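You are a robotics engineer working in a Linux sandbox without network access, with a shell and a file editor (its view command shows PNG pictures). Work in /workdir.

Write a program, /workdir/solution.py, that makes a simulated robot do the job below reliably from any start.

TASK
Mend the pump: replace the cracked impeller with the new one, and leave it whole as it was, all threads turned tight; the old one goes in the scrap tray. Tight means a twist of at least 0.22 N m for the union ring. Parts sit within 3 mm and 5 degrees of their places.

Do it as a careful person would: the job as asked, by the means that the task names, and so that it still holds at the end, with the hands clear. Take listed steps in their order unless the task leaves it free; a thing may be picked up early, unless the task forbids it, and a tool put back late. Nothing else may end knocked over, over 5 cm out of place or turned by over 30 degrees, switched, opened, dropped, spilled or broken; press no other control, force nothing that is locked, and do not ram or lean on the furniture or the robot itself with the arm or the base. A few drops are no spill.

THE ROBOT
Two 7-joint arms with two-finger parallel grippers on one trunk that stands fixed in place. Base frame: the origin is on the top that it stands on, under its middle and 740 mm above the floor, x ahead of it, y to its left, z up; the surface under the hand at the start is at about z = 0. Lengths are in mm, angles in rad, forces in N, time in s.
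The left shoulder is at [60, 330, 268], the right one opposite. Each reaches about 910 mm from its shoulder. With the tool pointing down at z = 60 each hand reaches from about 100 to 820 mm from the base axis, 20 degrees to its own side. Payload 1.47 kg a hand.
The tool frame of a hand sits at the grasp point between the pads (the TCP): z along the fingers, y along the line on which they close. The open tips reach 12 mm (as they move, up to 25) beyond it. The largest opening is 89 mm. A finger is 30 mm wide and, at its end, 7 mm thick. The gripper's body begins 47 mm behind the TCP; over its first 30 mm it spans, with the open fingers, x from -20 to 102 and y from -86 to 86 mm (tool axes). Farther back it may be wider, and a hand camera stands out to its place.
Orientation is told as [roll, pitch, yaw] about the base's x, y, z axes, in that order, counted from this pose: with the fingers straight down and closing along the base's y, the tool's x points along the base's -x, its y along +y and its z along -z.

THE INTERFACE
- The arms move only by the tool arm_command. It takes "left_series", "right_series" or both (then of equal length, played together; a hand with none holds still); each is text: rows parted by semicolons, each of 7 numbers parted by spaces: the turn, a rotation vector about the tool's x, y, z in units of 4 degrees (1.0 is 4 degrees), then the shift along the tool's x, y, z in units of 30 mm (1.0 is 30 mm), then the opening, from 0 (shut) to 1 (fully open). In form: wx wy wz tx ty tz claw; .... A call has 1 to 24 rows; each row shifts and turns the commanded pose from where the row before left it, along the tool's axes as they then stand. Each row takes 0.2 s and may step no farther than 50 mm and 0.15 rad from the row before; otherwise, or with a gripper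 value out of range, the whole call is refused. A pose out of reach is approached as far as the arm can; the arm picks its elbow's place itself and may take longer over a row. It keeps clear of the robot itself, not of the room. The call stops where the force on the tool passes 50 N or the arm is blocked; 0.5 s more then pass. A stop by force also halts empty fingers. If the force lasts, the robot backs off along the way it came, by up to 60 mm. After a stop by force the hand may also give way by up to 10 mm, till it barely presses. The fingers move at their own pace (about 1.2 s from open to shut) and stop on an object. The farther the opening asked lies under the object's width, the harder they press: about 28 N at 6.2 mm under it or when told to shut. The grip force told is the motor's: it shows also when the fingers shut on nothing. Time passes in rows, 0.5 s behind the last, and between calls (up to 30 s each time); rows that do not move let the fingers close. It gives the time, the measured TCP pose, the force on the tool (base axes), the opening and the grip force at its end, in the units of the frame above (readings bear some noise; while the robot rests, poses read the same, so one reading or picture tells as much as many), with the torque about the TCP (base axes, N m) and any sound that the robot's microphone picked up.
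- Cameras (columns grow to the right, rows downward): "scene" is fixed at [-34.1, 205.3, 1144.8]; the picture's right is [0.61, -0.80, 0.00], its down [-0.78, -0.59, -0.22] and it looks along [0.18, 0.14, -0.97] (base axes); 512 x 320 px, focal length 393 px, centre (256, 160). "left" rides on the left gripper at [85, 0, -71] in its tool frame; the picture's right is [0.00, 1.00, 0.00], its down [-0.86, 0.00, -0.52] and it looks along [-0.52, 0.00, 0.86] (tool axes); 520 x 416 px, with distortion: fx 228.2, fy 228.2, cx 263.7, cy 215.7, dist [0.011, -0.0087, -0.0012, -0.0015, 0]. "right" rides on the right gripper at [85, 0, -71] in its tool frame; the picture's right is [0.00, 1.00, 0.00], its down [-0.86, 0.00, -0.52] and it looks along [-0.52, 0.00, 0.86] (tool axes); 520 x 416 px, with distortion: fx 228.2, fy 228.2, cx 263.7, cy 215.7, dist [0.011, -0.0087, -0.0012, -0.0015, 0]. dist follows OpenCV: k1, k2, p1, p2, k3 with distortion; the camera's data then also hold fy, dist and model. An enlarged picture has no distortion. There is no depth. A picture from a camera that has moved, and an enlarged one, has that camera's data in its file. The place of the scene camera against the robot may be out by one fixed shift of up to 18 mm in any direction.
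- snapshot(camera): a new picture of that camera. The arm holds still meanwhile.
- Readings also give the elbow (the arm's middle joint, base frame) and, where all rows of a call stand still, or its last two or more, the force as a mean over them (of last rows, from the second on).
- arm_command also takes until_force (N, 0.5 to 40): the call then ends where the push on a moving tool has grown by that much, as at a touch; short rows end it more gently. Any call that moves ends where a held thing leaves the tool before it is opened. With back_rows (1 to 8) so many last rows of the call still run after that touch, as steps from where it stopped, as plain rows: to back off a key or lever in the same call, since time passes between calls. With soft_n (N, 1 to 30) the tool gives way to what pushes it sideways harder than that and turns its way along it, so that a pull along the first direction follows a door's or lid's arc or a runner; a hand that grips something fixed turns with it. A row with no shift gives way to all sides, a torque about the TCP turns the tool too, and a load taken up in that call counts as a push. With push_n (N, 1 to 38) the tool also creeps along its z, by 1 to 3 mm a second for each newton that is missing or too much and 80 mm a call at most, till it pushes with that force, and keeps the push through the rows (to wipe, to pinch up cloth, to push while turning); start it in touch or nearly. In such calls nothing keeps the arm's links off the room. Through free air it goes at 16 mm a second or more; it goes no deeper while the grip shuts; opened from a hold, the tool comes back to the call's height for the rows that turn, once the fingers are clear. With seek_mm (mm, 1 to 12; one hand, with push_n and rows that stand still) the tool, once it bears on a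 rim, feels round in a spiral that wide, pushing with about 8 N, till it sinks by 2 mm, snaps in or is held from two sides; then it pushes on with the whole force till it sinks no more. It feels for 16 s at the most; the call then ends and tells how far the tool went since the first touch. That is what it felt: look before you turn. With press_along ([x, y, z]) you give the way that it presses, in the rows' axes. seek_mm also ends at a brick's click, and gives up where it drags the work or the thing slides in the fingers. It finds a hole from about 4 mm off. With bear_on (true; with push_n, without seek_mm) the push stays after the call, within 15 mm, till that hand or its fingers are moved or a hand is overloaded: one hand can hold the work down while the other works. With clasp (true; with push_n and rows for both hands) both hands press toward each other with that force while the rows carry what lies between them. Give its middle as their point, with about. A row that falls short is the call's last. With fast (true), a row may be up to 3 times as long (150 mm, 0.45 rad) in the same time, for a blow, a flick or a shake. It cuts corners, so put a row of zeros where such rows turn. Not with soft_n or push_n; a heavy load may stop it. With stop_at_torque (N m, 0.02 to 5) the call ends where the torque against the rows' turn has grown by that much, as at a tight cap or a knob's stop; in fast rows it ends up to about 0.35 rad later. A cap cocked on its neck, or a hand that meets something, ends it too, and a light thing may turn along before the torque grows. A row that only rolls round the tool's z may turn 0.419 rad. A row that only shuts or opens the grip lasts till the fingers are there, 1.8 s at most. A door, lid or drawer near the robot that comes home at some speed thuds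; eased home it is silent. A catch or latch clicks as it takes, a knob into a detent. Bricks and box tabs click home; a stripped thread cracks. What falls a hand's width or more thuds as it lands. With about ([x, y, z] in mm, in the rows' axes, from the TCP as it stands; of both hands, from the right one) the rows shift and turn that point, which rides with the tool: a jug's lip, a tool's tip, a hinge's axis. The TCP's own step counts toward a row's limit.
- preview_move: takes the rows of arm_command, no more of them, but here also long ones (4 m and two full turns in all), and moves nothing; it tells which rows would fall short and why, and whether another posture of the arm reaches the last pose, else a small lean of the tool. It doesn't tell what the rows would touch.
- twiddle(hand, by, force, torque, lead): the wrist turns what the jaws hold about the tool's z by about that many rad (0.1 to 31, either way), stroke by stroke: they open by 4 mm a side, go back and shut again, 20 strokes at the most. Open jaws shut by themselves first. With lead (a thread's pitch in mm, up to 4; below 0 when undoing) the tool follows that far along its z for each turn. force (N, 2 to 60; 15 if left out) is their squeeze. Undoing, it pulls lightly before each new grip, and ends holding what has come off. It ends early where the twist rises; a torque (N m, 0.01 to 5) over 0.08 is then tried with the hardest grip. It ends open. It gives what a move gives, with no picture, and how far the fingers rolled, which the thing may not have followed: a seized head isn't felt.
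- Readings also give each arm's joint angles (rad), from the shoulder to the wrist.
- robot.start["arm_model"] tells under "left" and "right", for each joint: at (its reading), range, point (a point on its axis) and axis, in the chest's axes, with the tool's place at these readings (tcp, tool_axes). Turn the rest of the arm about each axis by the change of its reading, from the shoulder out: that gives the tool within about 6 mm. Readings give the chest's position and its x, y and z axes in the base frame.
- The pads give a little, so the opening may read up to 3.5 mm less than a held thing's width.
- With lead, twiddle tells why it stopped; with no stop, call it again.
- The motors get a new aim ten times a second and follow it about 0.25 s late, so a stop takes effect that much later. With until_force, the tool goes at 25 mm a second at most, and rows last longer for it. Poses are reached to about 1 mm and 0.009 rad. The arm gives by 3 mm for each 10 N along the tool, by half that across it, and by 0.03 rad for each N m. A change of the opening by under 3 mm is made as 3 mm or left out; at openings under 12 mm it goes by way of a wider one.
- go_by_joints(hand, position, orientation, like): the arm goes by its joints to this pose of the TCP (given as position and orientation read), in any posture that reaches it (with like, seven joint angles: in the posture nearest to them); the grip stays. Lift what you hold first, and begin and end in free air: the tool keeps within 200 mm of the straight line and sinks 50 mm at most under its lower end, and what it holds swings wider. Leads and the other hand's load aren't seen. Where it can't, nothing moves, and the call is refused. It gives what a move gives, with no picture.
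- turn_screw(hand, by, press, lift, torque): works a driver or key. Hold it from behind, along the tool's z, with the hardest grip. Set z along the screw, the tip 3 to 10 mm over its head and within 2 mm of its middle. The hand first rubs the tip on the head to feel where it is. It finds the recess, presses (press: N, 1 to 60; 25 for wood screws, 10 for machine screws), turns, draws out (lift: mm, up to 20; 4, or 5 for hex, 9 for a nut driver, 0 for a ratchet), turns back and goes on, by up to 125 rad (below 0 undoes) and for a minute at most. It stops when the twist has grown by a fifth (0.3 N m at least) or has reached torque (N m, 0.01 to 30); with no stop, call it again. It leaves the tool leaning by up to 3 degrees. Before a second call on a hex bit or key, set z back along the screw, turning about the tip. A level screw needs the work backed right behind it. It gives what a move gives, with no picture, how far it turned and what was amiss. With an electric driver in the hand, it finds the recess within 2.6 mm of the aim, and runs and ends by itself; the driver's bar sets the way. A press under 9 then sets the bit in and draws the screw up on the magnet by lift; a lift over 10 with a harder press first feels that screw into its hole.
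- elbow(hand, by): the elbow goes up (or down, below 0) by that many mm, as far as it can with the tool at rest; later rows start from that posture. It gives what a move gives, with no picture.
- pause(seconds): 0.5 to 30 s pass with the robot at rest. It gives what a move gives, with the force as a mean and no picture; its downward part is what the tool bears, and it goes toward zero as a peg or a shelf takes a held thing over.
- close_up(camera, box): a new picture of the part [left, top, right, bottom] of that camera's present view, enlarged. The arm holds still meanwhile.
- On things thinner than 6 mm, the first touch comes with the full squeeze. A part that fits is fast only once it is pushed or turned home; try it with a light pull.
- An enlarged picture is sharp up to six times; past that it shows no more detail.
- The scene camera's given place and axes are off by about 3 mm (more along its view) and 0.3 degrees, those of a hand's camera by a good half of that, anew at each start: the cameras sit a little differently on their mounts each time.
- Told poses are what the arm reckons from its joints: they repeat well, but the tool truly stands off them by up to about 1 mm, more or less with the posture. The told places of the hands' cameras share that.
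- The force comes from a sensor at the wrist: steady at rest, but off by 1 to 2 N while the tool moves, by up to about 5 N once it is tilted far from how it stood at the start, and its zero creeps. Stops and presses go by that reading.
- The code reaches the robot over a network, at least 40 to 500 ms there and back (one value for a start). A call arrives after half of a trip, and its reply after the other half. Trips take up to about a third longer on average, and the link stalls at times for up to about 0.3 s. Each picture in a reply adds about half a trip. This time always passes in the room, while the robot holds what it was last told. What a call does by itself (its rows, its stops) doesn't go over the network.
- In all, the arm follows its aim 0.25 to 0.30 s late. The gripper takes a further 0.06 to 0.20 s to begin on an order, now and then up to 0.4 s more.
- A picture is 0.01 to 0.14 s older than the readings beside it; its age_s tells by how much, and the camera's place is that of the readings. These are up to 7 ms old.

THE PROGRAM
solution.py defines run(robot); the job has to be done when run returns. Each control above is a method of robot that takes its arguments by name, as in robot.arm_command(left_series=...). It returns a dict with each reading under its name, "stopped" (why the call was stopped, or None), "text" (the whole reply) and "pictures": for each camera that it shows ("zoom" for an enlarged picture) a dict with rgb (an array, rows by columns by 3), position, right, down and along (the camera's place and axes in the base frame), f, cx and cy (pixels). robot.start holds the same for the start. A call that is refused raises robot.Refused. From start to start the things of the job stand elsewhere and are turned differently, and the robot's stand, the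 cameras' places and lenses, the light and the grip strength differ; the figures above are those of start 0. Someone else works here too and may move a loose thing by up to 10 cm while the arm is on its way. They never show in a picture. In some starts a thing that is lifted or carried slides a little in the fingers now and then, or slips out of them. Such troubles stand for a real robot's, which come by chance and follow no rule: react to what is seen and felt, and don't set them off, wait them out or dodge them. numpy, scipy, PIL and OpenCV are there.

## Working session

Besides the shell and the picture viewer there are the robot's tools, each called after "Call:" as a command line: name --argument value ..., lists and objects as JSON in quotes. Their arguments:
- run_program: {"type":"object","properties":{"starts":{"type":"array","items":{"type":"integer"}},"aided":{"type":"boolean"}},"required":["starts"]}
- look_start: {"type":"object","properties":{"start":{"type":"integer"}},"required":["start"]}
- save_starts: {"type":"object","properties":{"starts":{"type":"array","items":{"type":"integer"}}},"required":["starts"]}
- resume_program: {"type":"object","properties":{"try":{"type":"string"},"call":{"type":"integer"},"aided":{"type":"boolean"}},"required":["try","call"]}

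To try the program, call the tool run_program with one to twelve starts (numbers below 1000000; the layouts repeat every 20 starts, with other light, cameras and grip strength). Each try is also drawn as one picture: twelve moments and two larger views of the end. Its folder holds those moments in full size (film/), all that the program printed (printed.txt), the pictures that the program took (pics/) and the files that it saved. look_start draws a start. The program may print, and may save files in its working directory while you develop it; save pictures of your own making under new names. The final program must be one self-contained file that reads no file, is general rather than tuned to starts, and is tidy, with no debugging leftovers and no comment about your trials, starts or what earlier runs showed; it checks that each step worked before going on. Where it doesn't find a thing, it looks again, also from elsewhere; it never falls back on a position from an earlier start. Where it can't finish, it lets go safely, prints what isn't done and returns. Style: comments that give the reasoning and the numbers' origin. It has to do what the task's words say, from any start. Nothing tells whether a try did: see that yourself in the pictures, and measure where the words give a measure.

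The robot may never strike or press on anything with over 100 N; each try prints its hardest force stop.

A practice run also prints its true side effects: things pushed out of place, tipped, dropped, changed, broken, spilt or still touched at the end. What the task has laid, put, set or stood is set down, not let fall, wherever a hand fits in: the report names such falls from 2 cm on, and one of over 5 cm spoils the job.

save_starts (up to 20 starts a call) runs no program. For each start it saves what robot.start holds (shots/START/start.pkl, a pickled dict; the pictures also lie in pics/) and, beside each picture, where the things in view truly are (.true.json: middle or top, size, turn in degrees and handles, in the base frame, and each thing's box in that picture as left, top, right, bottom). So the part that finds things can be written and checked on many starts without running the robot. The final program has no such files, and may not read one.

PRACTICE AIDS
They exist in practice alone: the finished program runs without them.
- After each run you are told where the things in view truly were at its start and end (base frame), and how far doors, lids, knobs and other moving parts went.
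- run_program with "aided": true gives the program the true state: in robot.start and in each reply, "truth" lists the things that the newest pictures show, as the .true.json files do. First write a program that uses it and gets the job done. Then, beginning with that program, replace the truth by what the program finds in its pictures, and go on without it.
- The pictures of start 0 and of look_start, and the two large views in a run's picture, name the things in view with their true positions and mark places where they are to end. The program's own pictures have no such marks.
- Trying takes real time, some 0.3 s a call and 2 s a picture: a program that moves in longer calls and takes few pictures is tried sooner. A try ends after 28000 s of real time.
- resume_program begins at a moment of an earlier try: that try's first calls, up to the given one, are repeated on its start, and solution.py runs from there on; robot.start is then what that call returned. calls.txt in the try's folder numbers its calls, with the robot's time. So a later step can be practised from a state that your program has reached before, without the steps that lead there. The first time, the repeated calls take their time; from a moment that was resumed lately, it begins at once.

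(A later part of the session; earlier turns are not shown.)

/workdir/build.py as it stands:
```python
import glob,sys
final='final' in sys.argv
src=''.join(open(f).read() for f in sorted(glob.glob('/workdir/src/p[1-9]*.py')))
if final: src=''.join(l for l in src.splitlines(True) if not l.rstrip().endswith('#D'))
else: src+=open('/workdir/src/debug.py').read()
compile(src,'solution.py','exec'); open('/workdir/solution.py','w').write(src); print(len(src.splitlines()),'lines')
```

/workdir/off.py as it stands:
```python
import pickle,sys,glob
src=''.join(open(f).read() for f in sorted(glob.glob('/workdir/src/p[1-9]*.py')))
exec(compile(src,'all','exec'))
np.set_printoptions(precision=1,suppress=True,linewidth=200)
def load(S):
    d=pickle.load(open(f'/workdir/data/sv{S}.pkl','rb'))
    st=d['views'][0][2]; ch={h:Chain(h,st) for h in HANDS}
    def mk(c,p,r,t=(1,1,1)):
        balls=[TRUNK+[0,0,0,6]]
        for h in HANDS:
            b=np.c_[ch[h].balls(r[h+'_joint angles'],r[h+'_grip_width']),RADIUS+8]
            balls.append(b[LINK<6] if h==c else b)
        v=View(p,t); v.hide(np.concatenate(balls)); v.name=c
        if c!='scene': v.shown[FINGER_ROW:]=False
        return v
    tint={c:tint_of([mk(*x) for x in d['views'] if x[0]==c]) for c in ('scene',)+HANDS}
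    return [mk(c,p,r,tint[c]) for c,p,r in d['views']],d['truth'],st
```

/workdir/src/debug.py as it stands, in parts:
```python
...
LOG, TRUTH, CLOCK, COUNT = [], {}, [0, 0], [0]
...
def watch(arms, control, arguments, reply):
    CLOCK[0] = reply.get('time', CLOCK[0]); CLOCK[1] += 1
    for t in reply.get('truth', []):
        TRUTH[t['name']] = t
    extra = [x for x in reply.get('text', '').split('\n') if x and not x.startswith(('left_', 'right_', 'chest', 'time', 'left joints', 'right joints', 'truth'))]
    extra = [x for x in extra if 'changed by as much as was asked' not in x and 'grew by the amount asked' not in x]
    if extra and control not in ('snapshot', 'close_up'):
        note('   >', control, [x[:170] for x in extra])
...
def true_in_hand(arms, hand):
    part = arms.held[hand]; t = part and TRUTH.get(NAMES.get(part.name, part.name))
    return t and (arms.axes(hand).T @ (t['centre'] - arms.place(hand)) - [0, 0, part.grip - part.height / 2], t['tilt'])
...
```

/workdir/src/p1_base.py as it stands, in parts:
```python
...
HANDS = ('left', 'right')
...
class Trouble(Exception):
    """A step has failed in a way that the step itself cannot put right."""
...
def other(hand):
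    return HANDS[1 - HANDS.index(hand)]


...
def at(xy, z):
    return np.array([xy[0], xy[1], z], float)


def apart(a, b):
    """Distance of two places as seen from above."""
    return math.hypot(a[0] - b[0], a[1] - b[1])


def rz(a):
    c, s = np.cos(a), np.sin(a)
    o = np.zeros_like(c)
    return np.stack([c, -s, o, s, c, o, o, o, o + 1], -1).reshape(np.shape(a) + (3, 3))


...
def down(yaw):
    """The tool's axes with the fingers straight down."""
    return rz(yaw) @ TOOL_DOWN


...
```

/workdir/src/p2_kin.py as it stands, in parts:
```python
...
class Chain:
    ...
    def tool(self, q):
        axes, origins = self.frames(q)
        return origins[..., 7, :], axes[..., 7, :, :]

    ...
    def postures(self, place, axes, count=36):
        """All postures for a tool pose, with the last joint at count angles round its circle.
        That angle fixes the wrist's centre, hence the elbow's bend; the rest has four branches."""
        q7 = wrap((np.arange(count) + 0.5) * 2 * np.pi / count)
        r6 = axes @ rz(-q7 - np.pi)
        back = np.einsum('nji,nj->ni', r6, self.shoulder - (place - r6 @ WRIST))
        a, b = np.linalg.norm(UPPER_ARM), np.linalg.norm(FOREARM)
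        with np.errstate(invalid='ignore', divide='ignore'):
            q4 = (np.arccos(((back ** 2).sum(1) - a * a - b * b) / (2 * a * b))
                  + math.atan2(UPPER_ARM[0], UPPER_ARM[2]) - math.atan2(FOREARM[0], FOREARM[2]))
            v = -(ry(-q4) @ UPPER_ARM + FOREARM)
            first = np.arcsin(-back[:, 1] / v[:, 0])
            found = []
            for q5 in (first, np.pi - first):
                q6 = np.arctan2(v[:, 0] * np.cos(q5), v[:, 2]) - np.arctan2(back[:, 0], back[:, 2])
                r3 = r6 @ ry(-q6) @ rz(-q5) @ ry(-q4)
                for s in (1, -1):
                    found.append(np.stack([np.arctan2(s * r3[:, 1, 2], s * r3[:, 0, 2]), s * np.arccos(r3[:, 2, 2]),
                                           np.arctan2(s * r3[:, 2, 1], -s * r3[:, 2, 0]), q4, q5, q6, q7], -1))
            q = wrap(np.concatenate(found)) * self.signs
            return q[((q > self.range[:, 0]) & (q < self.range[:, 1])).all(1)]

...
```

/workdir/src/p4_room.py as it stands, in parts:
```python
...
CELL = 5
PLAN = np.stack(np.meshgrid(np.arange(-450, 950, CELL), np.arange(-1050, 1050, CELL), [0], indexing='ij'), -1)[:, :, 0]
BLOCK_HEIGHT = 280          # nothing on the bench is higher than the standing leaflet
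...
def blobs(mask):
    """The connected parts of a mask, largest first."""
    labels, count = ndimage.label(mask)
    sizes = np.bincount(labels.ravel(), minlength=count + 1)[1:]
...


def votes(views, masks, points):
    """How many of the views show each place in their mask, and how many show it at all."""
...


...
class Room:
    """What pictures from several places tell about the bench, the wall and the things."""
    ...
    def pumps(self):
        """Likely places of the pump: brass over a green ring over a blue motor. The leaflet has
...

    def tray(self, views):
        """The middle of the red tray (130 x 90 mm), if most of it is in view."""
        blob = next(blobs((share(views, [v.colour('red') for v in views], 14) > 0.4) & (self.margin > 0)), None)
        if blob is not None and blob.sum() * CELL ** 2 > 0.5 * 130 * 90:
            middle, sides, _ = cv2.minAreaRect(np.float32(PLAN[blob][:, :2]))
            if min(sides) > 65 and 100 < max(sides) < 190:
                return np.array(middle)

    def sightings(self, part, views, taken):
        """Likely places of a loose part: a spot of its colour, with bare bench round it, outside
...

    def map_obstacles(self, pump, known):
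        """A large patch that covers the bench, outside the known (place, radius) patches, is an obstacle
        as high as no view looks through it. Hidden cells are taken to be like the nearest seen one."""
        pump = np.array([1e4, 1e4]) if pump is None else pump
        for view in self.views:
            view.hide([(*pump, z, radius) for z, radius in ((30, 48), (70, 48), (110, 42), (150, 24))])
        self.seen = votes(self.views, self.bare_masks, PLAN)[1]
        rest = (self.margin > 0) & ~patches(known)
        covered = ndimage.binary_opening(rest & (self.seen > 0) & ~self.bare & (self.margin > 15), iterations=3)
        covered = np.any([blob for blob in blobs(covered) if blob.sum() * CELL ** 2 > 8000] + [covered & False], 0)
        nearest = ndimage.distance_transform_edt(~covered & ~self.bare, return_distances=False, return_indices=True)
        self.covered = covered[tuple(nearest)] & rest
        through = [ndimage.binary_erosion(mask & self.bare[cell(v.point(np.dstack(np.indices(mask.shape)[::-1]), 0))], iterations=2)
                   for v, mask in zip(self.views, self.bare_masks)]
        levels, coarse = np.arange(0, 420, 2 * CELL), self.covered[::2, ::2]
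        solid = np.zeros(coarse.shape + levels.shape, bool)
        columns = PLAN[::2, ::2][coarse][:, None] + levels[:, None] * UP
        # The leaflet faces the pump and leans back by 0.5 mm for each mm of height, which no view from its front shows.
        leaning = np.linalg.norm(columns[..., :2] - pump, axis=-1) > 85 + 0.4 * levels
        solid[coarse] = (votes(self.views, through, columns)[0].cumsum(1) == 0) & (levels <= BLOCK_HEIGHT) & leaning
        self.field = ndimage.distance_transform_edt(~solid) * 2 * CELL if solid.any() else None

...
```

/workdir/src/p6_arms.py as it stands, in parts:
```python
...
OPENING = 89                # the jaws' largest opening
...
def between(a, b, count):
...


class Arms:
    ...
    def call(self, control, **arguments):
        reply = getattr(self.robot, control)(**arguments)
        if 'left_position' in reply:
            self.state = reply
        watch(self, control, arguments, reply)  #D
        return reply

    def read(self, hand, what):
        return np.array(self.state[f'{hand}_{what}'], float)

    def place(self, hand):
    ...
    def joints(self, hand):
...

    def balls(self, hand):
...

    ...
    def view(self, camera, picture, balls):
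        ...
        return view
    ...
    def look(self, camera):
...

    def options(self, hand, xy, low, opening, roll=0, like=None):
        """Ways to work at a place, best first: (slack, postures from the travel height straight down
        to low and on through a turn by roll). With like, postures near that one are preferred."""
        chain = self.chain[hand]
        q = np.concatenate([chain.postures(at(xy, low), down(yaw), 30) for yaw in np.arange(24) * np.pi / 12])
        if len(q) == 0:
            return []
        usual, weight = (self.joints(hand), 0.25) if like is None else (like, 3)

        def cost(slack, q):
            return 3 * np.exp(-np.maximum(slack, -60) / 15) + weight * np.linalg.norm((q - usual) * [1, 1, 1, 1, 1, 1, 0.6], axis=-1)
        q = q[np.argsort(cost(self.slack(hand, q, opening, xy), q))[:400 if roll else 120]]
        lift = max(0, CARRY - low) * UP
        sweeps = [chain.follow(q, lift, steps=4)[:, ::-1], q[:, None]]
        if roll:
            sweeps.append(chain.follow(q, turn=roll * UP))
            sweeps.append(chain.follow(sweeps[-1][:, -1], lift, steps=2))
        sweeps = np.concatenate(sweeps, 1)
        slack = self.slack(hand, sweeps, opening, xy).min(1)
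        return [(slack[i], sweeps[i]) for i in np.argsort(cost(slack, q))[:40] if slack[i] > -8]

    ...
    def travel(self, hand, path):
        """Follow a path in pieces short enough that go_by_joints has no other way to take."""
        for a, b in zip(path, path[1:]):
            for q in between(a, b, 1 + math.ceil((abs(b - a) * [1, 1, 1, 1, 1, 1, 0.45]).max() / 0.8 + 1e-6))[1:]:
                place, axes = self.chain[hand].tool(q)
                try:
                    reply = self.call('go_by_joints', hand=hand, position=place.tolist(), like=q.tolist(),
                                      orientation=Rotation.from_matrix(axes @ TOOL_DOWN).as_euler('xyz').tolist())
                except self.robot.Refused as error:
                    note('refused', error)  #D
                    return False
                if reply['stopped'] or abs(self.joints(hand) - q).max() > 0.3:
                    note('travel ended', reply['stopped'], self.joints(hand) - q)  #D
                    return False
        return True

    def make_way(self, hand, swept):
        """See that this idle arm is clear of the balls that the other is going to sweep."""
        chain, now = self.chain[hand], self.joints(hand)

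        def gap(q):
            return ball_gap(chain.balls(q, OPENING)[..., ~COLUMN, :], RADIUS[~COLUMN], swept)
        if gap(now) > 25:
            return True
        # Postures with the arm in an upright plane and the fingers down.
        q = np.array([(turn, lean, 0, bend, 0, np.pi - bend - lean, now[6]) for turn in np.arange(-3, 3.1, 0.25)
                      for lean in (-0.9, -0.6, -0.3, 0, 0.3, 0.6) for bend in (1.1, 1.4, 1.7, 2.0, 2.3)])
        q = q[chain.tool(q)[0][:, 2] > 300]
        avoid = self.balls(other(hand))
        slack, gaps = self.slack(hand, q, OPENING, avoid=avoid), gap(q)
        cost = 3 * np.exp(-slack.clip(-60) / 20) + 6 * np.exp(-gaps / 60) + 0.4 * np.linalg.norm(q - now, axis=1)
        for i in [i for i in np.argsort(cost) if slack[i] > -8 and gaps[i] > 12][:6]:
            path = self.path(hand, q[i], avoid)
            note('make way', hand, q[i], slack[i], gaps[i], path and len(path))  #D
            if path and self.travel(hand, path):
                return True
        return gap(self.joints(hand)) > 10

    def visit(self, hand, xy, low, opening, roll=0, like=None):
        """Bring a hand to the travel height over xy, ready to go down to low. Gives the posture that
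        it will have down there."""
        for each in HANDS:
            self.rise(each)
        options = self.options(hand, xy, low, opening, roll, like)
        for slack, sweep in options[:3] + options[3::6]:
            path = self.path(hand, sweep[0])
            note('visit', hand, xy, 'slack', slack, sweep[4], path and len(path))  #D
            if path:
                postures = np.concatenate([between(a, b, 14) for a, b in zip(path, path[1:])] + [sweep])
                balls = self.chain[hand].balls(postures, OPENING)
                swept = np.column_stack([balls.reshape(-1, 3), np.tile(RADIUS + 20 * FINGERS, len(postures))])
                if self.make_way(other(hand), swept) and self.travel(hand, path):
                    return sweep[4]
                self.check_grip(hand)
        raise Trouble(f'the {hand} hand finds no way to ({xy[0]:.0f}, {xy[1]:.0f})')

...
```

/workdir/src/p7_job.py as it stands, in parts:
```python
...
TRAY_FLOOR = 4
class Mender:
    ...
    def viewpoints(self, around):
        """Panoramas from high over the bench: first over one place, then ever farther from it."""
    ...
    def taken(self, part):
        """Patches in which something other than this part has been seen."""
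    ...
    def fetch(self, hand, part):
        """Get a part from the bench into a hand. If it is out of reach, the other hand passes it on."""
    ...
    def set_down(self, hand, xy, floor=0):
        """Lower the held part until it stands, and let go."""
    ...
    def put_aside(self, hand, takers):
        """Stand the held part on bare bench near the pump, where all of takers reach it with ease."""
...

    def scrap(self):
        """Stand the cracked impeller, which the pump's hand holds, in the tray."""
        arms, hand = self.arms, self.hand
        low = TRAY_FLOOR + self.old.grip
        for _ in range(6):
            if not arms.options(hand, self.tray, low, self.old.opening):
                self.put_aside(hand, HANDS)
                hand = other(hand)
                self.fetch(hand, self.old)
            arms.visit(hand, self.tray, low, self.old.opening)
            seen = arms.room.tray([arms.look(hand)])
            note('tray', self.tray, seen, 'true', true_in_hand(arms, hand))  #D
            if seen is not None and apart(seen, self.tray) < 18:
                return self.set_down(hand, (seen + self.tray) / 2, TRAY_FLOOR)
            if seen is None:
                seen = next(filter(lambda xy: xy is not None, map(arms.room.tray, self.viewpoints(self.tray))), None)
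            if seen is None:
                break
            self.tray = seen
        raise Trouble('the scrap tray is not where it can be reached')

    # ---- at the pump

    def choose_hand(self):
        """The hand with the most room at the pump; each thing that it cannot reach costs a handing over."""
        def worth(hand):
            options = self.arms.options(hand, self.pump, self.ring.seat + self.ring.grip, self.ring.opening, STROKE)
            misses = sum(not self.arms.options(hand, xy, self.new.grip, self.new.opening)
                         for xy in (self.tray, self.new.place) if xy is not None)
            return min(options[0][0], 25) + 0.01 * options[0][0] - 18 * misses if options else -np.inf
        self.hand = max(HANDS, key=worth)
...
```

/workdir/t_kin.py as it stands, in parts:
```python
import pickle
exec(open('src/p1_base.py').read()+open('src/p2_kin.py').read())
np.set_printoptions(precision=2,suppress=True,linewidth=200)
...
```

View /workdir/runs/014_start4/film.png

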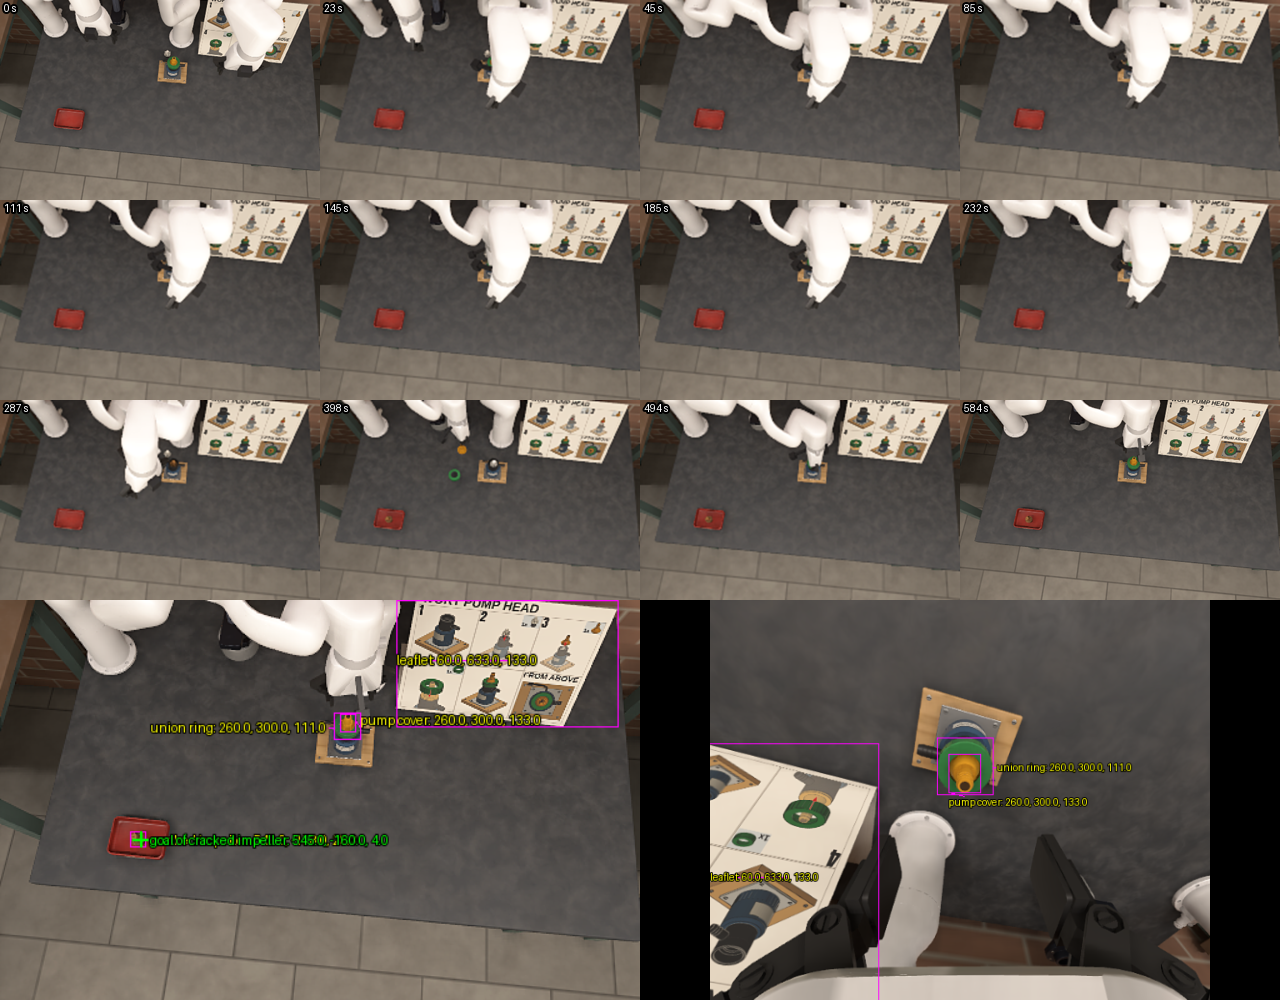

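```bash
cd /workdir && python - <<'EOF'
import re
def sub(f,a,b):
    s=open(f).read(); assert s.count(a)==1,(f,a,s.count(a)); open(f,'w').write(s.replace(a,b))
# only the wrist family in which the robot starts
sub('src/p2_kin.py','''            return q[((q > self.range[:, 0]) & (q < self.range[:, 1])).all(1)]''',
'''            # Bending the wrist the other way (joint 6 below 0) would take swinging the tool up on the way there.
            return q[((q > self.range[:, 0]) & (q < self.range[:, 1])).all(1) & (q[:, 5] > 0)]''')
# lean prior
sub('src/p4_room.py','''        covered = np.any([blob for blob in blobs(covered) if blob.sum() * CELL ** 2 > 8000] + [covered & False], 0)
''','''        large = [blob for blob in blobs(covered) if blob.sum() * CELL ** 2 > 8000]
        covered = np.any(large + [covered & False], 0)
''')
sub('src/p4_room.py','''        # The leaflet faces the pump and leans back by 0.5 mm for each mm of height, which no view from its front shows.
        leaning = np.linalg.norm(columns[..., :2] - pump, axis=-1) > 85 + 0.4 * levels
        solid[coarse] = (votes(self.views, through, columns)[0].cumsum(1) == 0) & (levels <= BLOCK_HEIGHT) & leaning
''','''        # The leaflet has its back to the wall, give or take 15 degrees, and rises by 2 mm for each mm from its
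        # front edge. No view from the front shows that slope.
        backwards = (rz(np.radians(np.arange(-15, 16, 5))) @ at(self.wall[0], 0))[:, :2].T
        tops = np.full(len(columns), 0.0)
        for blob in large:
            depth = (columns[:, 0, :2] @ backwards - (PLAN[blob][:, :2] @ backwards).min(0)).min(1)
            tops = np.maximum(tops, np.minimum(2.5 * depth + 15, BLOCK_HEIGHT))
        solid[coarse] = (votes(self.views, through, columns)[0].cumsum(1) == 0) & (levels <= tops[:, None])
''')
sub('src/p4_room.py','''        """The middle of the red tray (130 x 90 mm), if most of it is in view."""''','''        """The middle of the red tray (130 x 90 mm) and the way of its long side, if most of it is in view."""''')
sub('src/p4_room.py','''            middle, sides, _ = cv2.minAreaRect(np.float32(PLAN[blob][:, :2]))
            if min(sides) > 65 and 100 < max(sides) < 190:
                return np.array(middle)''','''            middle, sides, angle = cv2.minAreaRect(np.float32(PLAN[blob][:, :2]))
            if min(sides) > 65 and 100 < max(sides) < 190:
                return np.array([*middle, math.radians(angle + 90 * (sides[1] > sides[0]))])''')
# make way
s=open('src/p6_arms.py').read()
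a=s.index('        # Postures with the arm in an upright plane and the fingers down.'); b=s.index('    def visit(')
s=s[:a]+'''        # Postures near and far with the hand high and roughly downward. An upright upper arm is left out:
        # there the first and third joints are in line, and share a turn as they like.
        q = now + self.random.normal(0, [1, 0.6, 0.7, 0.6, 0.3, 0.6, 0], (4000, 7)) * self.random.uniform(0.2, 1.2, (4000, 1))
        place, axes = chain.tool(q)
        q = q[(place[:, 2] > 300) & (axes[:, 2, 2] < -0.7) & (abs(q[:, 1]) > 0.15) & (q[:, 5] > 0.4)][:1200]
        avoid = self.balls(other(hand))
        slack, gaps = self.slack(hand, q, OPENING, avoid=avoid), gap(q)
        cost = 3 * np.exp(-slack.clip(-60) / 20) + 6 * np.exp(-gaps / 80) + 0.4 * np.linalg.norm(q - now, axis=1)
        q = q[[i for i in np.argsort(cost) if slack[i] > -8 and gaps[i] > 15][:60]]
        if len(q):
            on_way = self.slack(hand, between(now, q, 16), OPENING, avoid=avoid).min(1)
            for goal in q[np.argsort(on_way < min(4, self.slack(hand, now, OPENING, avoid=avoid) - 2), kind='stable')][:5]:
                path = self.path(hand, goal, avoid)
                note('make way', hand, goal, self.slack(hand, goal, OPENING, avoid=avoid), gap(goal), path and len(path))  #D
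                if path and self.travel(hand, path):
                    return True
        return gap(self.joints(hand)) > 10

'''+s[b:]
open('src/p6_arms.py','w').write(s)
sub('src/p6_arms.py','''                if reply['stopped'] or abs(self.joints(hand) - q).max() > 0.3:
''','''                astray = np.linalg.norm(self.chain[hand].balls(self.joints(hand), 0) - self.chain[hand].balls(q, 0), axis=1)
                if reply['stopped'] or astray.max() > 40:
''')
# tray spots
s=open('src/p7_job.py').read()
a=s.index('    def scrap(self):'); b=s.index('    # ---- at the pump')
s=s[:a]+'''    def tray_spot(self, hand):
        """A place in the tray that this hand reaches, as near the middle as will do; or None."""
        def worth(xy):
            options = self.arms.options(hand, xy, TRAY_FLOOR + self.old.grip, self.old.opening, touching=self.tray)
            return min(options[0][0], 25) - 0.1 * apart(xy, self.tray) if options else -np.inf
        # 25 mm along and 8 mm across keep the impeller 15 mm from the rim.
        spots = [self.tray[:2] + (rz(self.tray[2]) @ [25 * along, 8 * across, 0])[:2]
                 for along, across in [(0, 0), *itertools.product((-1, 1), repeat=2)]]
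        worths = [worth(spots[0])]
        worths += [worth(xy) for xy in spots[1:] if worths[0] < 22]
        return spots[np.argmax(worths)] if max(worths) > -np.inf else None

    def scrap(self):
        """Stand the cracked impeller, which the pump's hand holds, in the tray."""
        arms, hand = self.arms, self.hand
        for _ in range(6):
            spot = self.tray_spot(hand)
            if spot is None:
                self.put_aside(hand, HANDS)
                hand = other(hand)
                self.fetch(hand, self.old)
                continue
            arms.visit(hand, spot, TRAY_FLOOR + self.old.grip, self.old.opening, touching=self.tray)
            seen = arms.room.tray([arms.look(hand)])
            note('tray', self.tray, seen, spot, 'true', true_in_hand(arms, hand))  #D
            if seen is not None and apart(seen, self.tray) < 12:
                return self.set_down(hand, spot + (seen - self.tray)[:2] / 2, TRAY_FLOOR)
            if seen is None:
                seen = next(filter(lambda xy: xy is not None, map(arms.room.tray, self.viewpoints(self.tray[:2]))), None)
            if seen is None:
                break
            self.tray = seen
        raise Trouble('the scrap tray is not where it can be reached')

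'''+s[b:]
s=s.replace('''            misses = sum(not self.arms.options(hand, xy, self.new.grip, self.new.opening)
                         for xy in (self.tray, self.new.place) if xy is not None)
''','''            misses = sum([self.tray_spot(hand) is None, self.new.place is not None
                          and not self.arms.options(hand, self.new.place, self.new.grip, self.new.opening)])
''')
open('src/p7_job.py','w').write(s)
s=open('src/p6_arms.py').read()
s=s.replace('def options(self, hand, xy, low, opening, roll=0, like=None):','def options(self, hand, xy, low, opening, roll=0, like=None, touching=None):')
s=s.replace('''        chain = self.chain[hand]
        q = np.concatenate([chain.postures(''','''        chain, touching = self.chain[hand], xy if touching is None else touching
        q = np.concatenate([chain.postures(''')
s=s.replace('self.slack(hand, q, opening, xy), q)','self.slack(hand, q, opening, touching), q)').replace('self.slack(hand, sweeps, opening, xy)','self.slack(hand, sweeps, opening, touching)')
s=s.replace('def visit(self, hand, xy, low, opening, roll=0, like=None):','def visit(self, hand, xy, low, opening, roll=0, like=None, touching=None):').replace('self.options(hand, xy, low, opening, roll, like)','self.options(hand, xy, low, opening, roll, like, touching)')
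open('src/p6_arms.py','w').write(s)
s=open('src/debug.py').read()
s=s.replace('''    extra = [x for x in reply.get''','''    if 'left_position' in reply:
        h = arguments.get('hand') or ('left' if 'left_series' in arguments else 'right')
        rows = np.array([[float(v) for v in r.split()] for r in arguments.get(h + '_series', '0 0 0 0 0 0 0').split(';')])
        opts = {k: v for k, v in arguments.items() if not k.endswith('series') and k not in ('hand', 'position', 'orientation', 'like')}
        f = lambda v, n=1: ' '.join(f'{x:.{n}f}' for x in v)
        open('trace.txt', 'a').write(f"{CLOCK[1]:3d} {CLOCK[0]:5.1f} {control[:3]} {h[0]} n{len(rows)} [{f(rows[:, :3].sum(0) * 4)} | {f(rows[:, 3:6].sum(0) * 30)}] {opts or ''} p {f(arms.place(h))} o {f(np.degrees(arms.read(h, 'orientation')))} F {f(arms.read(h, 'wrist_force'))} T {f(arms.read(h, 'wrist_torque'), 2)} w {arms.read(h, 'grip_width'):.1f} g {arms.read(h, 'gripper_force'):.0f} q {f(arms.joints(h), 2)} {'STOP' if reply['stopped'] else ''}\\n")
    extra = [x for x in reply.get''')
open('src/debug.py','w').write(s)
EOF
cat > t_plan.py <<'EOF'
from off import *
import time
def note(*a): pass
def watch(*a): pass
np.set_printoptions(precision=2)
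class Fake:
    def __init__(s,st): s.start=st
def setup(S):
    V,T,st=load(S); M=Mender(Fake(st)); A=M.arms; A.room=R=Room(V)
    M.pump=R.pumps()[0]; M.tray=R.tray(V)
    R.map_obstacles(M.pump,[(M.pump,88),(M.tray,88),((60,330),70),((60,-330),70),((0,0),60)])
    M.new.place=R.sightings(M.new,V,M.taken(M.new))[0]
    return M,A,R,T
if __name__=='__main__':
  for S in map(int,sys.argv[1:]):
    M,A,R,T=setup(S)
    out=[]; t0=time.time()
    for h in HANDS:
        out.append(f'| {h} now {A.slack(h,A.joints(h),89):.0f}')
        for n,xy,low,op,roll,tch in (('pump',M.pump,126,73,np.pi/2,M.pump),('imp',M.new.place,59,34,0,M.new.place),('tray',M.tray_spot(h),63,34,0,M.tray)):
            o=A.options(h,xy,low,op,roll,None,tch) if xy is not None else []
            out.append(f'{n} {o[0][0]:.0f}' if o else f'{n} --')
            if o and o[0][0]<12: A.slack(h,o[0][1],op,tch); out[-1]+='('+'bench room fixed self lim str b o r c i t'.split()[np.array(A.gaps).min(1).argmin()]+')'
    M.choose_hand()
    print(S,M.hand,*out,round(np.degrees(M.tray[2])),T['scrap'].get('turn'),round(time.time()-t0,1))
EOF
nproc; (for i in 0 1 2 3; do OMP_NUM_THREADS=1 python t_plan.py $(seq $i 4 19) > /tmp/pl$i.txt 2>&1 & done; wait); cat /tmp/pl?.txt | sort -n
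```

```text
2
0 left | left now 97 pump 82 imp 42 tray 40 | right now 92 pump 105 imp 45 tray -- 90 None 1.3
1 right | left now 118 pump 38 imp -6(o) tray -- | right now 88 pump 35 imp -6(o) tray 62 135 None 1.6
2 right | left now 87 pump 23 imp -- tray -2(str) | right now 105 pump 52 imp 9(fixed) tray 62 90 None 1.9
3 left | left now 108 pump 92 imp 48 tray 32 | right now 55 pump 71 imp 48 tray -- 90 None 1.2
4 right | left now 64 pump -- imp -- tray 30 | right now 95 pump 51 imp 8(fixed) tray 62 90 None 2.4
5 left | left now 92 pump 91 imp 40 tray 31 | right now 101 pump 63 imp 40 tray -- 90 None 1.4
6 right | left now 117 pump 30 imp 10(fixed) tray -- | right now 97 pump 39 imp 10(fixed) tray 62 133 None 1.5
7 left | left now 83 pump 90 imp 47 tray 20 | right now 109 pump 125 imp 40 tray -- 90 None 2.0
8 right | left now 72 pump 12(lim) imp -- tray 32 | right now 114 pump 33 imp 21 tray 34 90 None 1.2
9 left | left now 116 pump 87 imp 58 tray 24 | right now 107 pump 80 imp 39 tray -- 86 None 2.0
10 left | left now 76 pump 74 imp 33 tray 36 | right now 99 pump 75 imp 33 tray -- 90 None 1.2
11 left | left now 89 pump 65 imp 58 tray 44 | right now 85 pump 102 imp 58 tray -- 87 None 1.6
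12 right | left now 76 pump 3(lim) imp 44 tray 34 | right now 96 pump 30 imp -- tray 62 90 None 2.1
13 right | left now 89 pump 32 imp 22 tray -- | right now 69 pump 32 imp 54 tray 54 135 None 1.5
14 left | left now 57 pump 65 imp 18 tray 24 | right now 103 pump 72 imp 18 tray -- 90 None 1.9
15 right | left now 111 pump 36 imp -1(o) tray -- | right now 96 pump 11(lim) imp -2(o) tray 62 135 None 1.3
16 left | left now 96 pump 96 imp 58 tray 34 | right now 105 pump 125 imp 37 tray -- 90 None 1.7
17 left | left now 40 pump 73 imp 21 tray 19 | right now 100 pump 67 imp 21 tray -- 90 None 2.0
18 left | left now 123 pump 76 imp 33 tray 18 | right now 96 pump 55 imp 33 tray -- 90 None 1.0
19 left | left now 85 pump 59 imp 7(o) tray 34 | right now 113 pump 64 imp 7(o) tray -- 90 None 1.5
```

```bash
cd /workdir && python build.py
```

```text
1190 lines
```

Call:
run_program --starts '[4,2,7,12]' --aided true

```text
start 4: the program ran to its end; ended at 155 s after 79 calls; force stops 0; side effects: none; picture: runs/015_start4/film.png
truly, at the start (base frame, mm): new impeller middle [172.0, 267.0, 24.0], turned 60.0 degrees; pump cover middle [260.0, 300.0, 133.0], turned 90.0 degrees; union ring middle [260.0, 300.0, 111.0], turned 90.0 degrees; scrap top [545.0, -160.0, 4.0], turned 89.0 degrees
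truly, at the end (base frame, mm): new impeller middle [172.0, 267.0, 24.0], turned 60.0 degrees; pump cover middle [260.0, 300.0, 133.0], turned 90.0 degrees; union ring middle [260.0, 300.0, 114.0], turned 118.0 degrees; scrap top [545.0, -160.0, 4.0], turned 89.0 degrees; leaflet middle [60.0, 633.0, 133.0], turned 88.0 degrees
Not done: Lost(<<run_path>.Part object at 0x7f2957cc0d70>) union ring
calls 79 time 154.6

start 2: the program ran to its end; ended at 566 s after 290 calls; force stops 0; side effects: none; picture: runs/015_start2/film.png
truly, at the start (base frame, mm): new impeller middle [163.0, 258.0, 24.0], turned -104.0 degrees; pump cover middle [110.0, 150.0, 133.0], turned 90.0 degrees; union ring middle [110.0, 150.0, 111.0], turned 90.0 degrees; scrap top [395.0, -310.0, 4.0], turned 89.0 degrees
truly, at the end (base frame, mm): pump cover middle [110.0, 151.0, 133.0], turned 91.0 degrees; union ring middle [110.0, 150.0, 114.0], turned 99.0 degrees; cracked impeller middle [396.0, -301.0, 28.0], turned 14.0 degrees; scrap top [395.0, -310.0, 4.0], turned 89.0 degrees; leaflet middle [-146.0, 346.0, 133.0], turned 101.0 degrees
calls 290 time 566.0

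start 7: the program ran to its end; ended at 535 s after 250 calls; force stops 0; side effects: none; picture: runs/015_start7/film.png
truly, at the start (base frame, mm): new impeller middle [140.0, -76.0, 24.0], turned -44.0 degrees; pump cover middle [290.0, 50.0, 133.0], turned -90.0 degrees; union ring middle [290.0, 50.0, 111.0], turned -90.0 degrees; scrap top [5.0, 510.0, 4.0], turned -91.0 degrees; leaflet middle [535.0, -128.0, 133.0], turned -105.0 degrees
truly, at the end (base frame, mm): pump cover middle [290.0, 50.0, 133.0], turned -90.0 degrees; union ring middle [290.0, 50.0, 111.0], turned -92.0 degrees; cracked impeller middle [-5.0, 536.0, 28.0], turned 0.0 degrees; scrap top [5.0, 510.0, 4.0], turned -91.0 degrees; leaflet middle [535.0, -128.0, 133.0], turned -105.0 degrees
calls 250 time 534.7

start 12: the program ran to its end; ended at 235 s after 112 calls; force stops 0; side effects: hb impeller old on the floor; hb impeller old was dropped, not set down; picture: runs/015_start12/film.png
truly, at the start (base frame, mm): new impeller middle [313.0, 430.0, 24.0], turned -3.0 degrees; pump cover middle [160.0, 200.0, 133.0], turned 90.0 degrees; union ring middle [160.0, 200.0, 111.0], turned 90.0 degrees; scrap top [445.0, -260.0, 4.0], turned 89.0 degrees
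truly, at the end (base frame, mm): new impeller middle [313.0, 430.0, 24.0], turned -3.0 degrees; pump cover middle [330.0, 121.0, 27.0], turned 60.0 degrees; union ring middle [200.0, 15.0, 9.0], turned 169.0 degrees; cracked impeller middle [625.0, -336.0, -169.0], turned 120.0 degrees; scrap top [445.0, -260.0, 4.0], turned 89.0 degrees; scrap tray middle [445.0, -260.0, 12.0], turned 89.0 degrees
Not done: Lost(<<run_path>.Part object at 0x7febcb1d7250>) cracked impeller
calls 112 time 234.4
```

```bash
cd /workdir; sed -n '18,200p' runs/015_start4/trace.txt | cut -c1-215
```

```text
 26  38.6 arm r n5 [0.0 0.0 0.0 | -0.1 -0.0 18.5] {'until_force': 8} p 259.6 298.9 125.8 o 0.1 0.3 105.1 F -0.1 -0.2 0.0 T 0.03 0.00 0.01 w 72.9 g 0 q 1.18 0.77 0.13 1.23 -0.10 1.16 2.62 
 27  39.6 arm r n1 [0.1 -0.3 -0.0 | 0.2 0.1 -0.2]  p 259.5 298.6 125.8 o 0.0 -0.1 105.1 F 0.2 -0.2 0.0 T 0.03 0.02 0.01 w 72.9 g 0 q 1.18 0.76 0.13 1.24 -0.10 1.14 2.62 
 28  41.2 arm r n1 [0.0 0.0 0.0 | 0.0 0.0 0.0]  p 260.5 299.0 126.5 o -0.1 -0.2 105.0 F 2.6 0.6 1.4 T -0.14 0.39 0.07 w 57.8 g 28 q 1.18 0.76 0.13 1.24 -0.10 1.14 2.62 
 29  44.4 arm r n12 [0.0 0.0 -90.0 | -0.0 -0.0 -0.6]  p 261.0 300.4 127.0 o -0.3 0.5 -165.3 F 5.2 9.5 -1.5 T -0.17 -0.22 -0.03 w 57.8 g 28 q 1.01 0.79 0.39 1.23 -0.30 1.16 1.16 
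 30  46.6 arm r n1 [0.0 0.0 0.0 | 0.0 0.0 0.0]  p 260.9 300.5 127.0 o -0.2 0.6 -165.2 F -0.2 0.2 0.1 T -0.03 -0.02 0.01 w 72.9 g 0 q 1.01 0.80 0.39 1.23 -0.31 1.16 1.16 
 31  49.8 arm r n12 [-0.6 -0.4 89.7 | -0.5 0.5 0.4]  p 258.4 297.8 127.8 o 0.4 -0.3 105.2 F -0.1 0.0 -0.2 T 0.00 -0.01 0.01 w 72.9 g 0 q 1.19 0.76 0.10 1.24 -0.07 1.15 2.60 
 32  51.4 arm r n1 [0.0 0.0 0.0 | 0.0 0.0 0.0]  p 260.6 298.2 128.5 o 0.3 -0.4 105.2 F 2.4 1.4 0.4 T 0.03 -0.06 0.01 w 57.8 g 28 q 1.19 0.76 0.10 1.24 -0.07 1.14 2.60 
 33  53.5 arm r n7 [0.0 0.0 -90.0 | -0.0 -0.0 -0.6]  p 262.1 300.6 129.3 o 0.1 0.0 -165.1 F 6.1 10.2 0.0 T -0.10 -0.18 -0.05 w 57.8 g 28 q 1.03 0.80 0.36 1.21 -0.28 1.19 1.14 
 34  55.3 arm r n1 [0.0 0.0 0.0 | 0.0 0.0 0.0]  p 262.0 300.7 129.4 o 0.2 0.1 -165.1 F -0.1 -0.4 0.1 T 0.06 -0.01 0.00 w 72.9 g 0 q 1.03 0.80 0.36 1.20 -0.28 1.19 1.14 
 35  58.4 arm r n12 [0.0 -0.2 89.8 | -1.3 1.3 2.1]  p 256.2 297.6 125.8 o 0.7 0.0 105.5 F -0.2 0.1 0.1 T -0.02 -0.02 0.00 w 72.9 g 0 q 1.22 0.76 0.07 1.24 -0.04 1.15 2.59 
 36  60.2 arm r n1 [0.0 0.0 0.0 | 0.0 0.0 0.0]  p 260.8 298.2 127.5 o 0.2 -0.2 105.4 F 4.9 2.6 0.5 T 0.08 -0.09 -0.01 w 57.8 g 29 q 1.21 0.76 0.07 1.24 -0.05 1.15 2.59 
 37  62.6 arm r n7 [0.0 0.0 -90.0 | -0.0 0.0 -0.6]  p 261.7 300.6 128.1 o -0.3 0.3 -164.9 F 7.9 12.8 0.3 T -0.17 -0.23 -0.05 w 57.8 g 28 q 1.04 0.79 0.34 1.23 -0.26 1.16 1.13 
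 38  64.4 arm r n1 [0.0 0.0 0.0 | 0.0 0.0 0.0]  p 261.7 300.8 128.1 o -0.2 0.3 -164.9 F -0.4 -0.1 0.2 T 0.02 -0.06 0.00 w 72.9 g 0 q 1.05 0.79 0.34 1.22 -0.26 1.16 1.13 
 39  67.6 arm r n12 [-0.4 -0.1 90.0 | -0.9 1.1 0.2]  p 255.0 296.7 127.0 o 0.9 -0.2 105.4 F 0.1 -0.3 0.1 T 0.04 0.02 0.00 w 72.9 g 0 q 1.23 0.75 0.05 1.25 -0.02 1.15 2.58 
 40  69.0 arm r n1 [0.0 0.0 0.0 | 0.0 0.0 0.0]  p 261.1 297.0 129.1 o 0.3 -0.4 105.2 F 6.3 3.4 1.2 T 0.03 -0.09 -0.03 w 58.1 g 28 q 1.23 0.75 0.05 1.25 -0.03 1.14 2.58 
 41  71.3 arm r n7 [0.0 0.0 -90.0 | -0.0 -0.0 -0.6]  p 262.5 300.6 129.4 o -0.6 0.2 -165.0 F 8.8 12.2 -0.3 T 0.13 -0.27 -0.04 w 57.8 g 28 q 1.06 0.78 0.32 1.23 -0.24 1.16 1.12 
 42  73.1 arm r n1 [0.0 0.0 0.0 | 0.0 0.0 0.0]  p 262.5 300.7 129.3 o -0.5 0.2 -165.0 F 0.1 -0.2 -0.4 T 0.04 0.01 0.00 w 72.9 g 0 q 1.06 0.78 0.32 1.23 -0.24 1.16 1.12 
 43  76.3 arm r n12 [-0.6 0.2 89.9 | -1.5 1.4 0.8]  p 253.6 296.1 126.1 o 1.1 0.3 105.5 F 1.6 0.8 0.0 T 0.03 -0.04 0.02 w 73.3 g 1 q 1.24 0.76 0.03 1.24 -0.01 1.16 2.57 
 44  77.7 arm r n1 [0.0 0.0 0.0 | 0.0 0.0 0.0]  p 261.2 296.1 129.5 o 0.3 0.2 105.1 F 10.9 2.4 2.3 T 0.03 -0.20 -0.02 w 57.1 g 28 q 1.24 0.75 0.02 1.24 -0.02 1.16 2.58 
 45  79.9 arm r n7 [0.0 0.0 -90.0 | 0.0 0.0 -0.6]  p 264.4 301.1 130.1 o 0.0 0.4 -165.2 F 17.0 20.6 -0.3 T 0.24 -0.29 -0.08 w 57.1 g 28 q 1.07 0.79 0.29 1.21 -0.23 1.17 1.12 
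 46  82.2 arm r n1 [0.0 0.0 0.0 | 0.0 0.0 0.0]  p 264.2 301.2 130.0 o 0.0 0.5 -165.2 F 0.1 -0.1 -0.3 T 0.02 0.02 0.00 w 73.3 g 0 q 1.07 0.79 0.29 1.21 -0.23 1.17 1.12 
 47  85.3 arm r n12 [-0.4 -0.4 89.7 | -2.8 2.6 0.9]  p 252.8 295.1 126.0 o 1.4 0.5 105.7 F 4.4 2.3 -0.5 T 0.03 -0.07 0.01 w 73.9 g 3 q 1.25 0.76 0.02 1.24 0.00 1.17 2.56 
 48  86.9 arm r n1 [0.0 0.0 0.0 | 0.0 0.0 0.0]  p 261.3 295.4 129.4 o 0.6 0.1 105.0 F 13.6 6.8 0.9 T 0.10 -0.20 -0.03 w 57.8 g 28 q 1.25 0.75 0.01 1.24 0.00 1.16 2.57 
 49  89.1 arm r n7 [0.0 0.0 -90.0 | -0.0 0.0 -0.6]  p 262.8 300.6 130.0 o -0.3 0.2 -165.1 F 19.0 22.8 -0.1 T -0.16 -0.24 -0.08 w 56.8 g 28 q 1.08 0.78 0.28 1.22 -0.21 1.16 1.11 
 50  90.9 arm r n1 [0.0 0.0 0.0 | 0.0 0.0 0.0]  p 262.7 300.7 129.9 o -0.4 0.3 -165.2 F 0.1 -0.1 0.0 T 0.02 0.01 0.01 w 73.3 g 0 q 1.08 0.78 0.28 1.23 -0.22 1.16 1.11 
 51  94.0 arm r n12 [-0.5 0.1 89.7 | -1.8 1.7 0.1]  p 253.4 293.2 125.0 o 1.3 0.8 105.5 F 8.4 4.4 -3.1 T 0.03 -0.05 0.02 w 74.9 g 4 q 1.27 0.75 0.00 1.24 0.01 1.17 2.56 
 52  95.6 arm r n1 [0.0 0.0 0.0 | 0.0 0.0 0.0]  p 262.2 293.2 128.6 o 0.5 0.6 104.8 F 17.3 6.1 0.1 T 0.07 -0.27 -0.11 w 58.1 g 28 q 1.26 0.75 -0.01 1.24 0.01 1.16 2.57 
 53  97.8 arm r n7 [0.0 0.0 -90.0 | 0.0 0.0 -0.6]  p 261.2 300.2 129.3 o 0.1 0.1 -165.1 F 20.3 29.1 -2.4 T 0.02 -0.50 -0.06 w 56.8 g 28 q 1.09 0.78 0.27 1.22 -0.21 1.17 1.10 
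 54 100.0 arm r n1 [0.0 0.0 0.0 | 0.0 0.0 0.0]  p 261.1 300.3 129.2 o 0.1 0.0 -165.3 F 0.1 0.0 0.0 T 0.00 0.02 0.01 w 73.3 g 0 q 1.09 0.78 0.27 1.21 -0.20 1.17 1.11 
 55 103.2 arm r n12 [0.1 -0.1 89.6 | -0.4 0.5 -1.2]  p 253.8 291.7 126.3 o 1.4 0.8 105.6 F 8.7 2.9 -4.2 T 0.01 -0.06 -0.01 w 74.2 g 4 q 1.27 0.75 -0.01 1.25 0.02 1.17 2.55 
 56 104.8 arm r n1 [0.0 0.0 0.0 | 0.0 0.0 0.0]  p 262.3 292.2 130.3 o 0.6 0.9 105.1 F 18.1 4.4 -0.2 T 0.00 -0.22 -0.14 w 57.1 g 28 q 1.27 0.75 -0.02 1.24 0.02 1.17 2.56 
 57 107.2 arm r n7 [0.0 0.0 -90.0 | 0.0 0.0 -0.6]  p 257.7 299.3 132.1 o -0.1 -0.1 -164.4 F 16.5 20.9 -0.2 T 0.37 -0.34 0.01 w 56.8 g 28 q 1.10 0.77 0.26 1.23 -0.19 1.17 1.09 
 58 109.0 arm r n1 [0.0 0.0 0.0 | 0.0 0.0 0.0]  p 257.7 299.4 132.0 o -0.2 0.0 -164.4 F 0.2 0.0 -0.2 T 0.00 0.04 0.00 w 73.3 g 0 q 1.10 0.77 0.26 1.23 -0.19 1.16 1.09 
 59 112.2 arm r n12 [-0.1 0.1 90.5 | 1.8 -1.4 1.0]  p 253.4 293.6 127.6 o 1.6 0.9 105.5 F 6.0 2.5 -1.2 T 0.03 -0.06 0.02 w 74.2 g 3 q 1.28 0.76 -0.02 1.23 0.03 1.18 2.55 
 60 113.7 arm r n1 [0.0 0.0 0.0 | 0.0 0.0 0.0]  p 262.1 293.1 131.0 o 0.4 0.8 104.8 F 15.0 4.0 1.1 T 0.01 -0.29 -0.09 w 56.8 g 28 q 1.28 0.75 -0.03 1.24 0.02 1.17 2.56 
 61 115.8 arm r n7 [0.0 0.0 -90.0 | 0.0 0.0 -0.6]  p 261.8 300.5 132.3 o 0.0 0.0 -165.2 F 18.8 23.9 0.0 T 0.32 -0.40 -0.07 w 57.1 g 28 q 1.10 0.78 0.25 1.21 -0.19 1.18 1.10 
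 62 117.7 arm r n1 [0.0 0.0 0.0 | 0.0 0.0 0.0]  p 261.8 300.6 132.3 o -0.1 0.0 -165.3 F 0.0 -0.3 0.3 T 0.07 0.00 0.01 w 73.3 g 0 q 1.10 0.78 0.25 1.21 -0.19 1.18 1.10 
 63 120.9 arm r n12 [-0.0 0.0 89.6 | -1.0 1.2 0.7]  p 253.1 294.4 127.6 o 1.6 0.9 105.8 F 7.4 4.2 -2.0 T 0.06 -0.04 0.02 w 74.9 g 3 q 1.28 0.76 -0.03 1.23 0.04 1.18 2.54 
 64 122.5 arm r n1 [0.0 0.0 0.0 | 0.0 0.0 0.0]  p 261.9 293.4 131.1 o 0.3 0.7 105.1 F 16.7 5.6 0.6 T 0.11 -0.22 -0.08 w 58.1 g 28 q 1.28 0.75 -0.04 1.24 0.03 1.17 2.55 
 65 124.6 arm r n7 [0.0 0.0 -90.0 | 0.0 0.0 -0.6]  p 261.7 300.3 131.4 o 0.0 0.2 -164.7 F 20.4 26.8 -0.3 T 0.06 -0.35 -0.07 w 56.8 g 28 q 1.11 0.78 0.24 1.22 -0.18 1.17 1.09 
 66 126.5 arm r n1 [0.0 0.0 0.0 | 0.0 0.0 0.0]  p 261.6 300.4 131.3 o 0.0 0.2 -164.8 F -0.1 0.3 -0.3 T -0.04 -0.02 0.00 w 73.3 g 0 q 1.11 0.78 0.24 1.22 -0.18 1.17 1.09 
 67 129.6 arm r n12 [-0.1 -0.1 90.1 | -0.9 0.9 -1.0]  p 253.5 291.9 127.9 o 1.7 1.0 105.6 F 9.6 3.5 -3.1 T -0.03 -0.11 -0.02 w 74.9 g 4 q 1.29 0.75 -0.04 1.24 0.04 1.18 2.54 
 68 131.4 arm r n1 [0.0 0.0 0.0 | 0.0 0.0 0.0]  p 262.5 291.7 131.6 o 0.8 0.9 105.0 F 18.3 5.0 0.3 T -0.14 -0.10 -0.13 w 57.1 g 28 q 1.28 0.75 -0.04 1.23 0.04 1.18 2.55 
 69 133.6 arm r n7 [0.0 0.0 -90.0 | 0.0 0.0 -0.6]  p 255.7 298.7 133.1 o 0.1 -0.4 -164.3 F 14.5 20.2 -0.5 T 0.41 -0.29 0.07 w 56.8 g 28 q 1.11 0.77 0.24 1.23 -0.17 1.18 1.08 
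 70 135.4 arm r n1 [0.0 0.0 0.0 | 0.0 0.0 0.0]  p 255.7 298.8 133.0 o 0.0 -0.4 -164.4 F 0.2 -0.3 -0.3 T 0.04 0.04 0.00 w 73.3 g 0 q 1.11 0.77 0.24 1.23 -0.17 1.18 1.08 
 71 138.6 arm r n12 [0.3 0.3 90.5 | 3.2 -2.7 0.1]  p 253.6 293.7 128.7 o 1.4 1.0 105.5 F 5.0 2.9 -2.3 T -0.01 -0.01 0.02 w 73.9 g 2 q 1.29 0.76 -0.04 1.23 0.04 1.18 2.54 
 72 140.1 arm r n1 [0.0 0.0 0.0 | 0.0 0.0 0.0]  p 261.7 293.6 132.2 o 0.4 1.0 105.0 F 13.0 3.6 0.0 T 0.06 -0.18 -0.06 w 57.8 g 27 q 1.29 0.76 -0.05 1.23 0.04 1.18 2.55 
 73 142.3 arm r n7 [0.0 0.0 -90.0 | 0.0 0.0 -0.6]  p 258.7 299.7 133.0 o 0.2 -0.2 -164.9 F 12.5 19.5 0.1 T 0.24 -0.35 0.01 w 56.8 g 27 q 1.12 0.77 0.23 1.21 -0.17 1.18 1.09 
 74 144.1 arm r n1 [0.0 0.0 0.0 | 0.0 0.0 0.0]  p 258.7 299.7 132.9 o 0.2 -0.2 -165.0 F 0.0 -0.1 0.2 T 0.02 0.00 0.00 w 73.3 g 0 q 1.12 0.77 0.23 1.21 -0.17 1.18 1.09 
 75 147.3 arm r n12 [0.4 0.0 89.9 | 1.1 -0.8 -0.6]  p 253.5 294.1 130.6 o 1.1 0.6 105.8 F 2.2 1.8 -1.2 T -0.03 -0.01 0.04 w 73.6 g 1 q 1.30 0.75 -0.05 1.24 0.04 1.17 2.54 
 76 148.8 arm r n1 [0.0 0.0 0.0 | 0.0 0.0 0.0]  p 261.5 295.0 134.2 o 0.3 0.5 104.9 F 11.0 5.1 0.0 T 0.02 -0.19 -0.03 w 56.8 g 28 q 1.29 0.75 -0.06 1.23 0.04 1.17 2.55 
 77 151.0 arm r n7 [0.0 0.0 -90.0 | 0.0 0.0 -0.6]  p 264.5 301.1 134.6 o -0.2 0.6 -165.3 F 18.4 26.5 -1.8 T 0.29 -0.34 -0.13 w 57.1 g 27 q 1.12 0.77 0.22 1.21 -0.17 1.17 1.09 
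 78 153.0 arm r n6 [0.0 0.0 0.0 | 0.1 -0.0 -6.0] {'until_force': 7} p 261.3 300.4 135.8 o -0.1 0.3 -164.7 F 15.8 27.4 -6.2 T 0.24 -0.32 -0.06 w 57.1 g 28 q 1.12 0.77 0.22 1.22 -0.17 1.17 1.08 
 79 154.6 arm r n3 [0.0 0.0 0.0 | 0.3 -0.1 -69.2]  p 252.8 295.6 201.7 o 0.6 -1.2 -164.0 F 0.2 -0.1 0.0 T 0.01 0.03 0.00 w 45.5 g 0 q 1.13 0.73 0.24 1.08 -0.15 1.36 1.06 STOP
```

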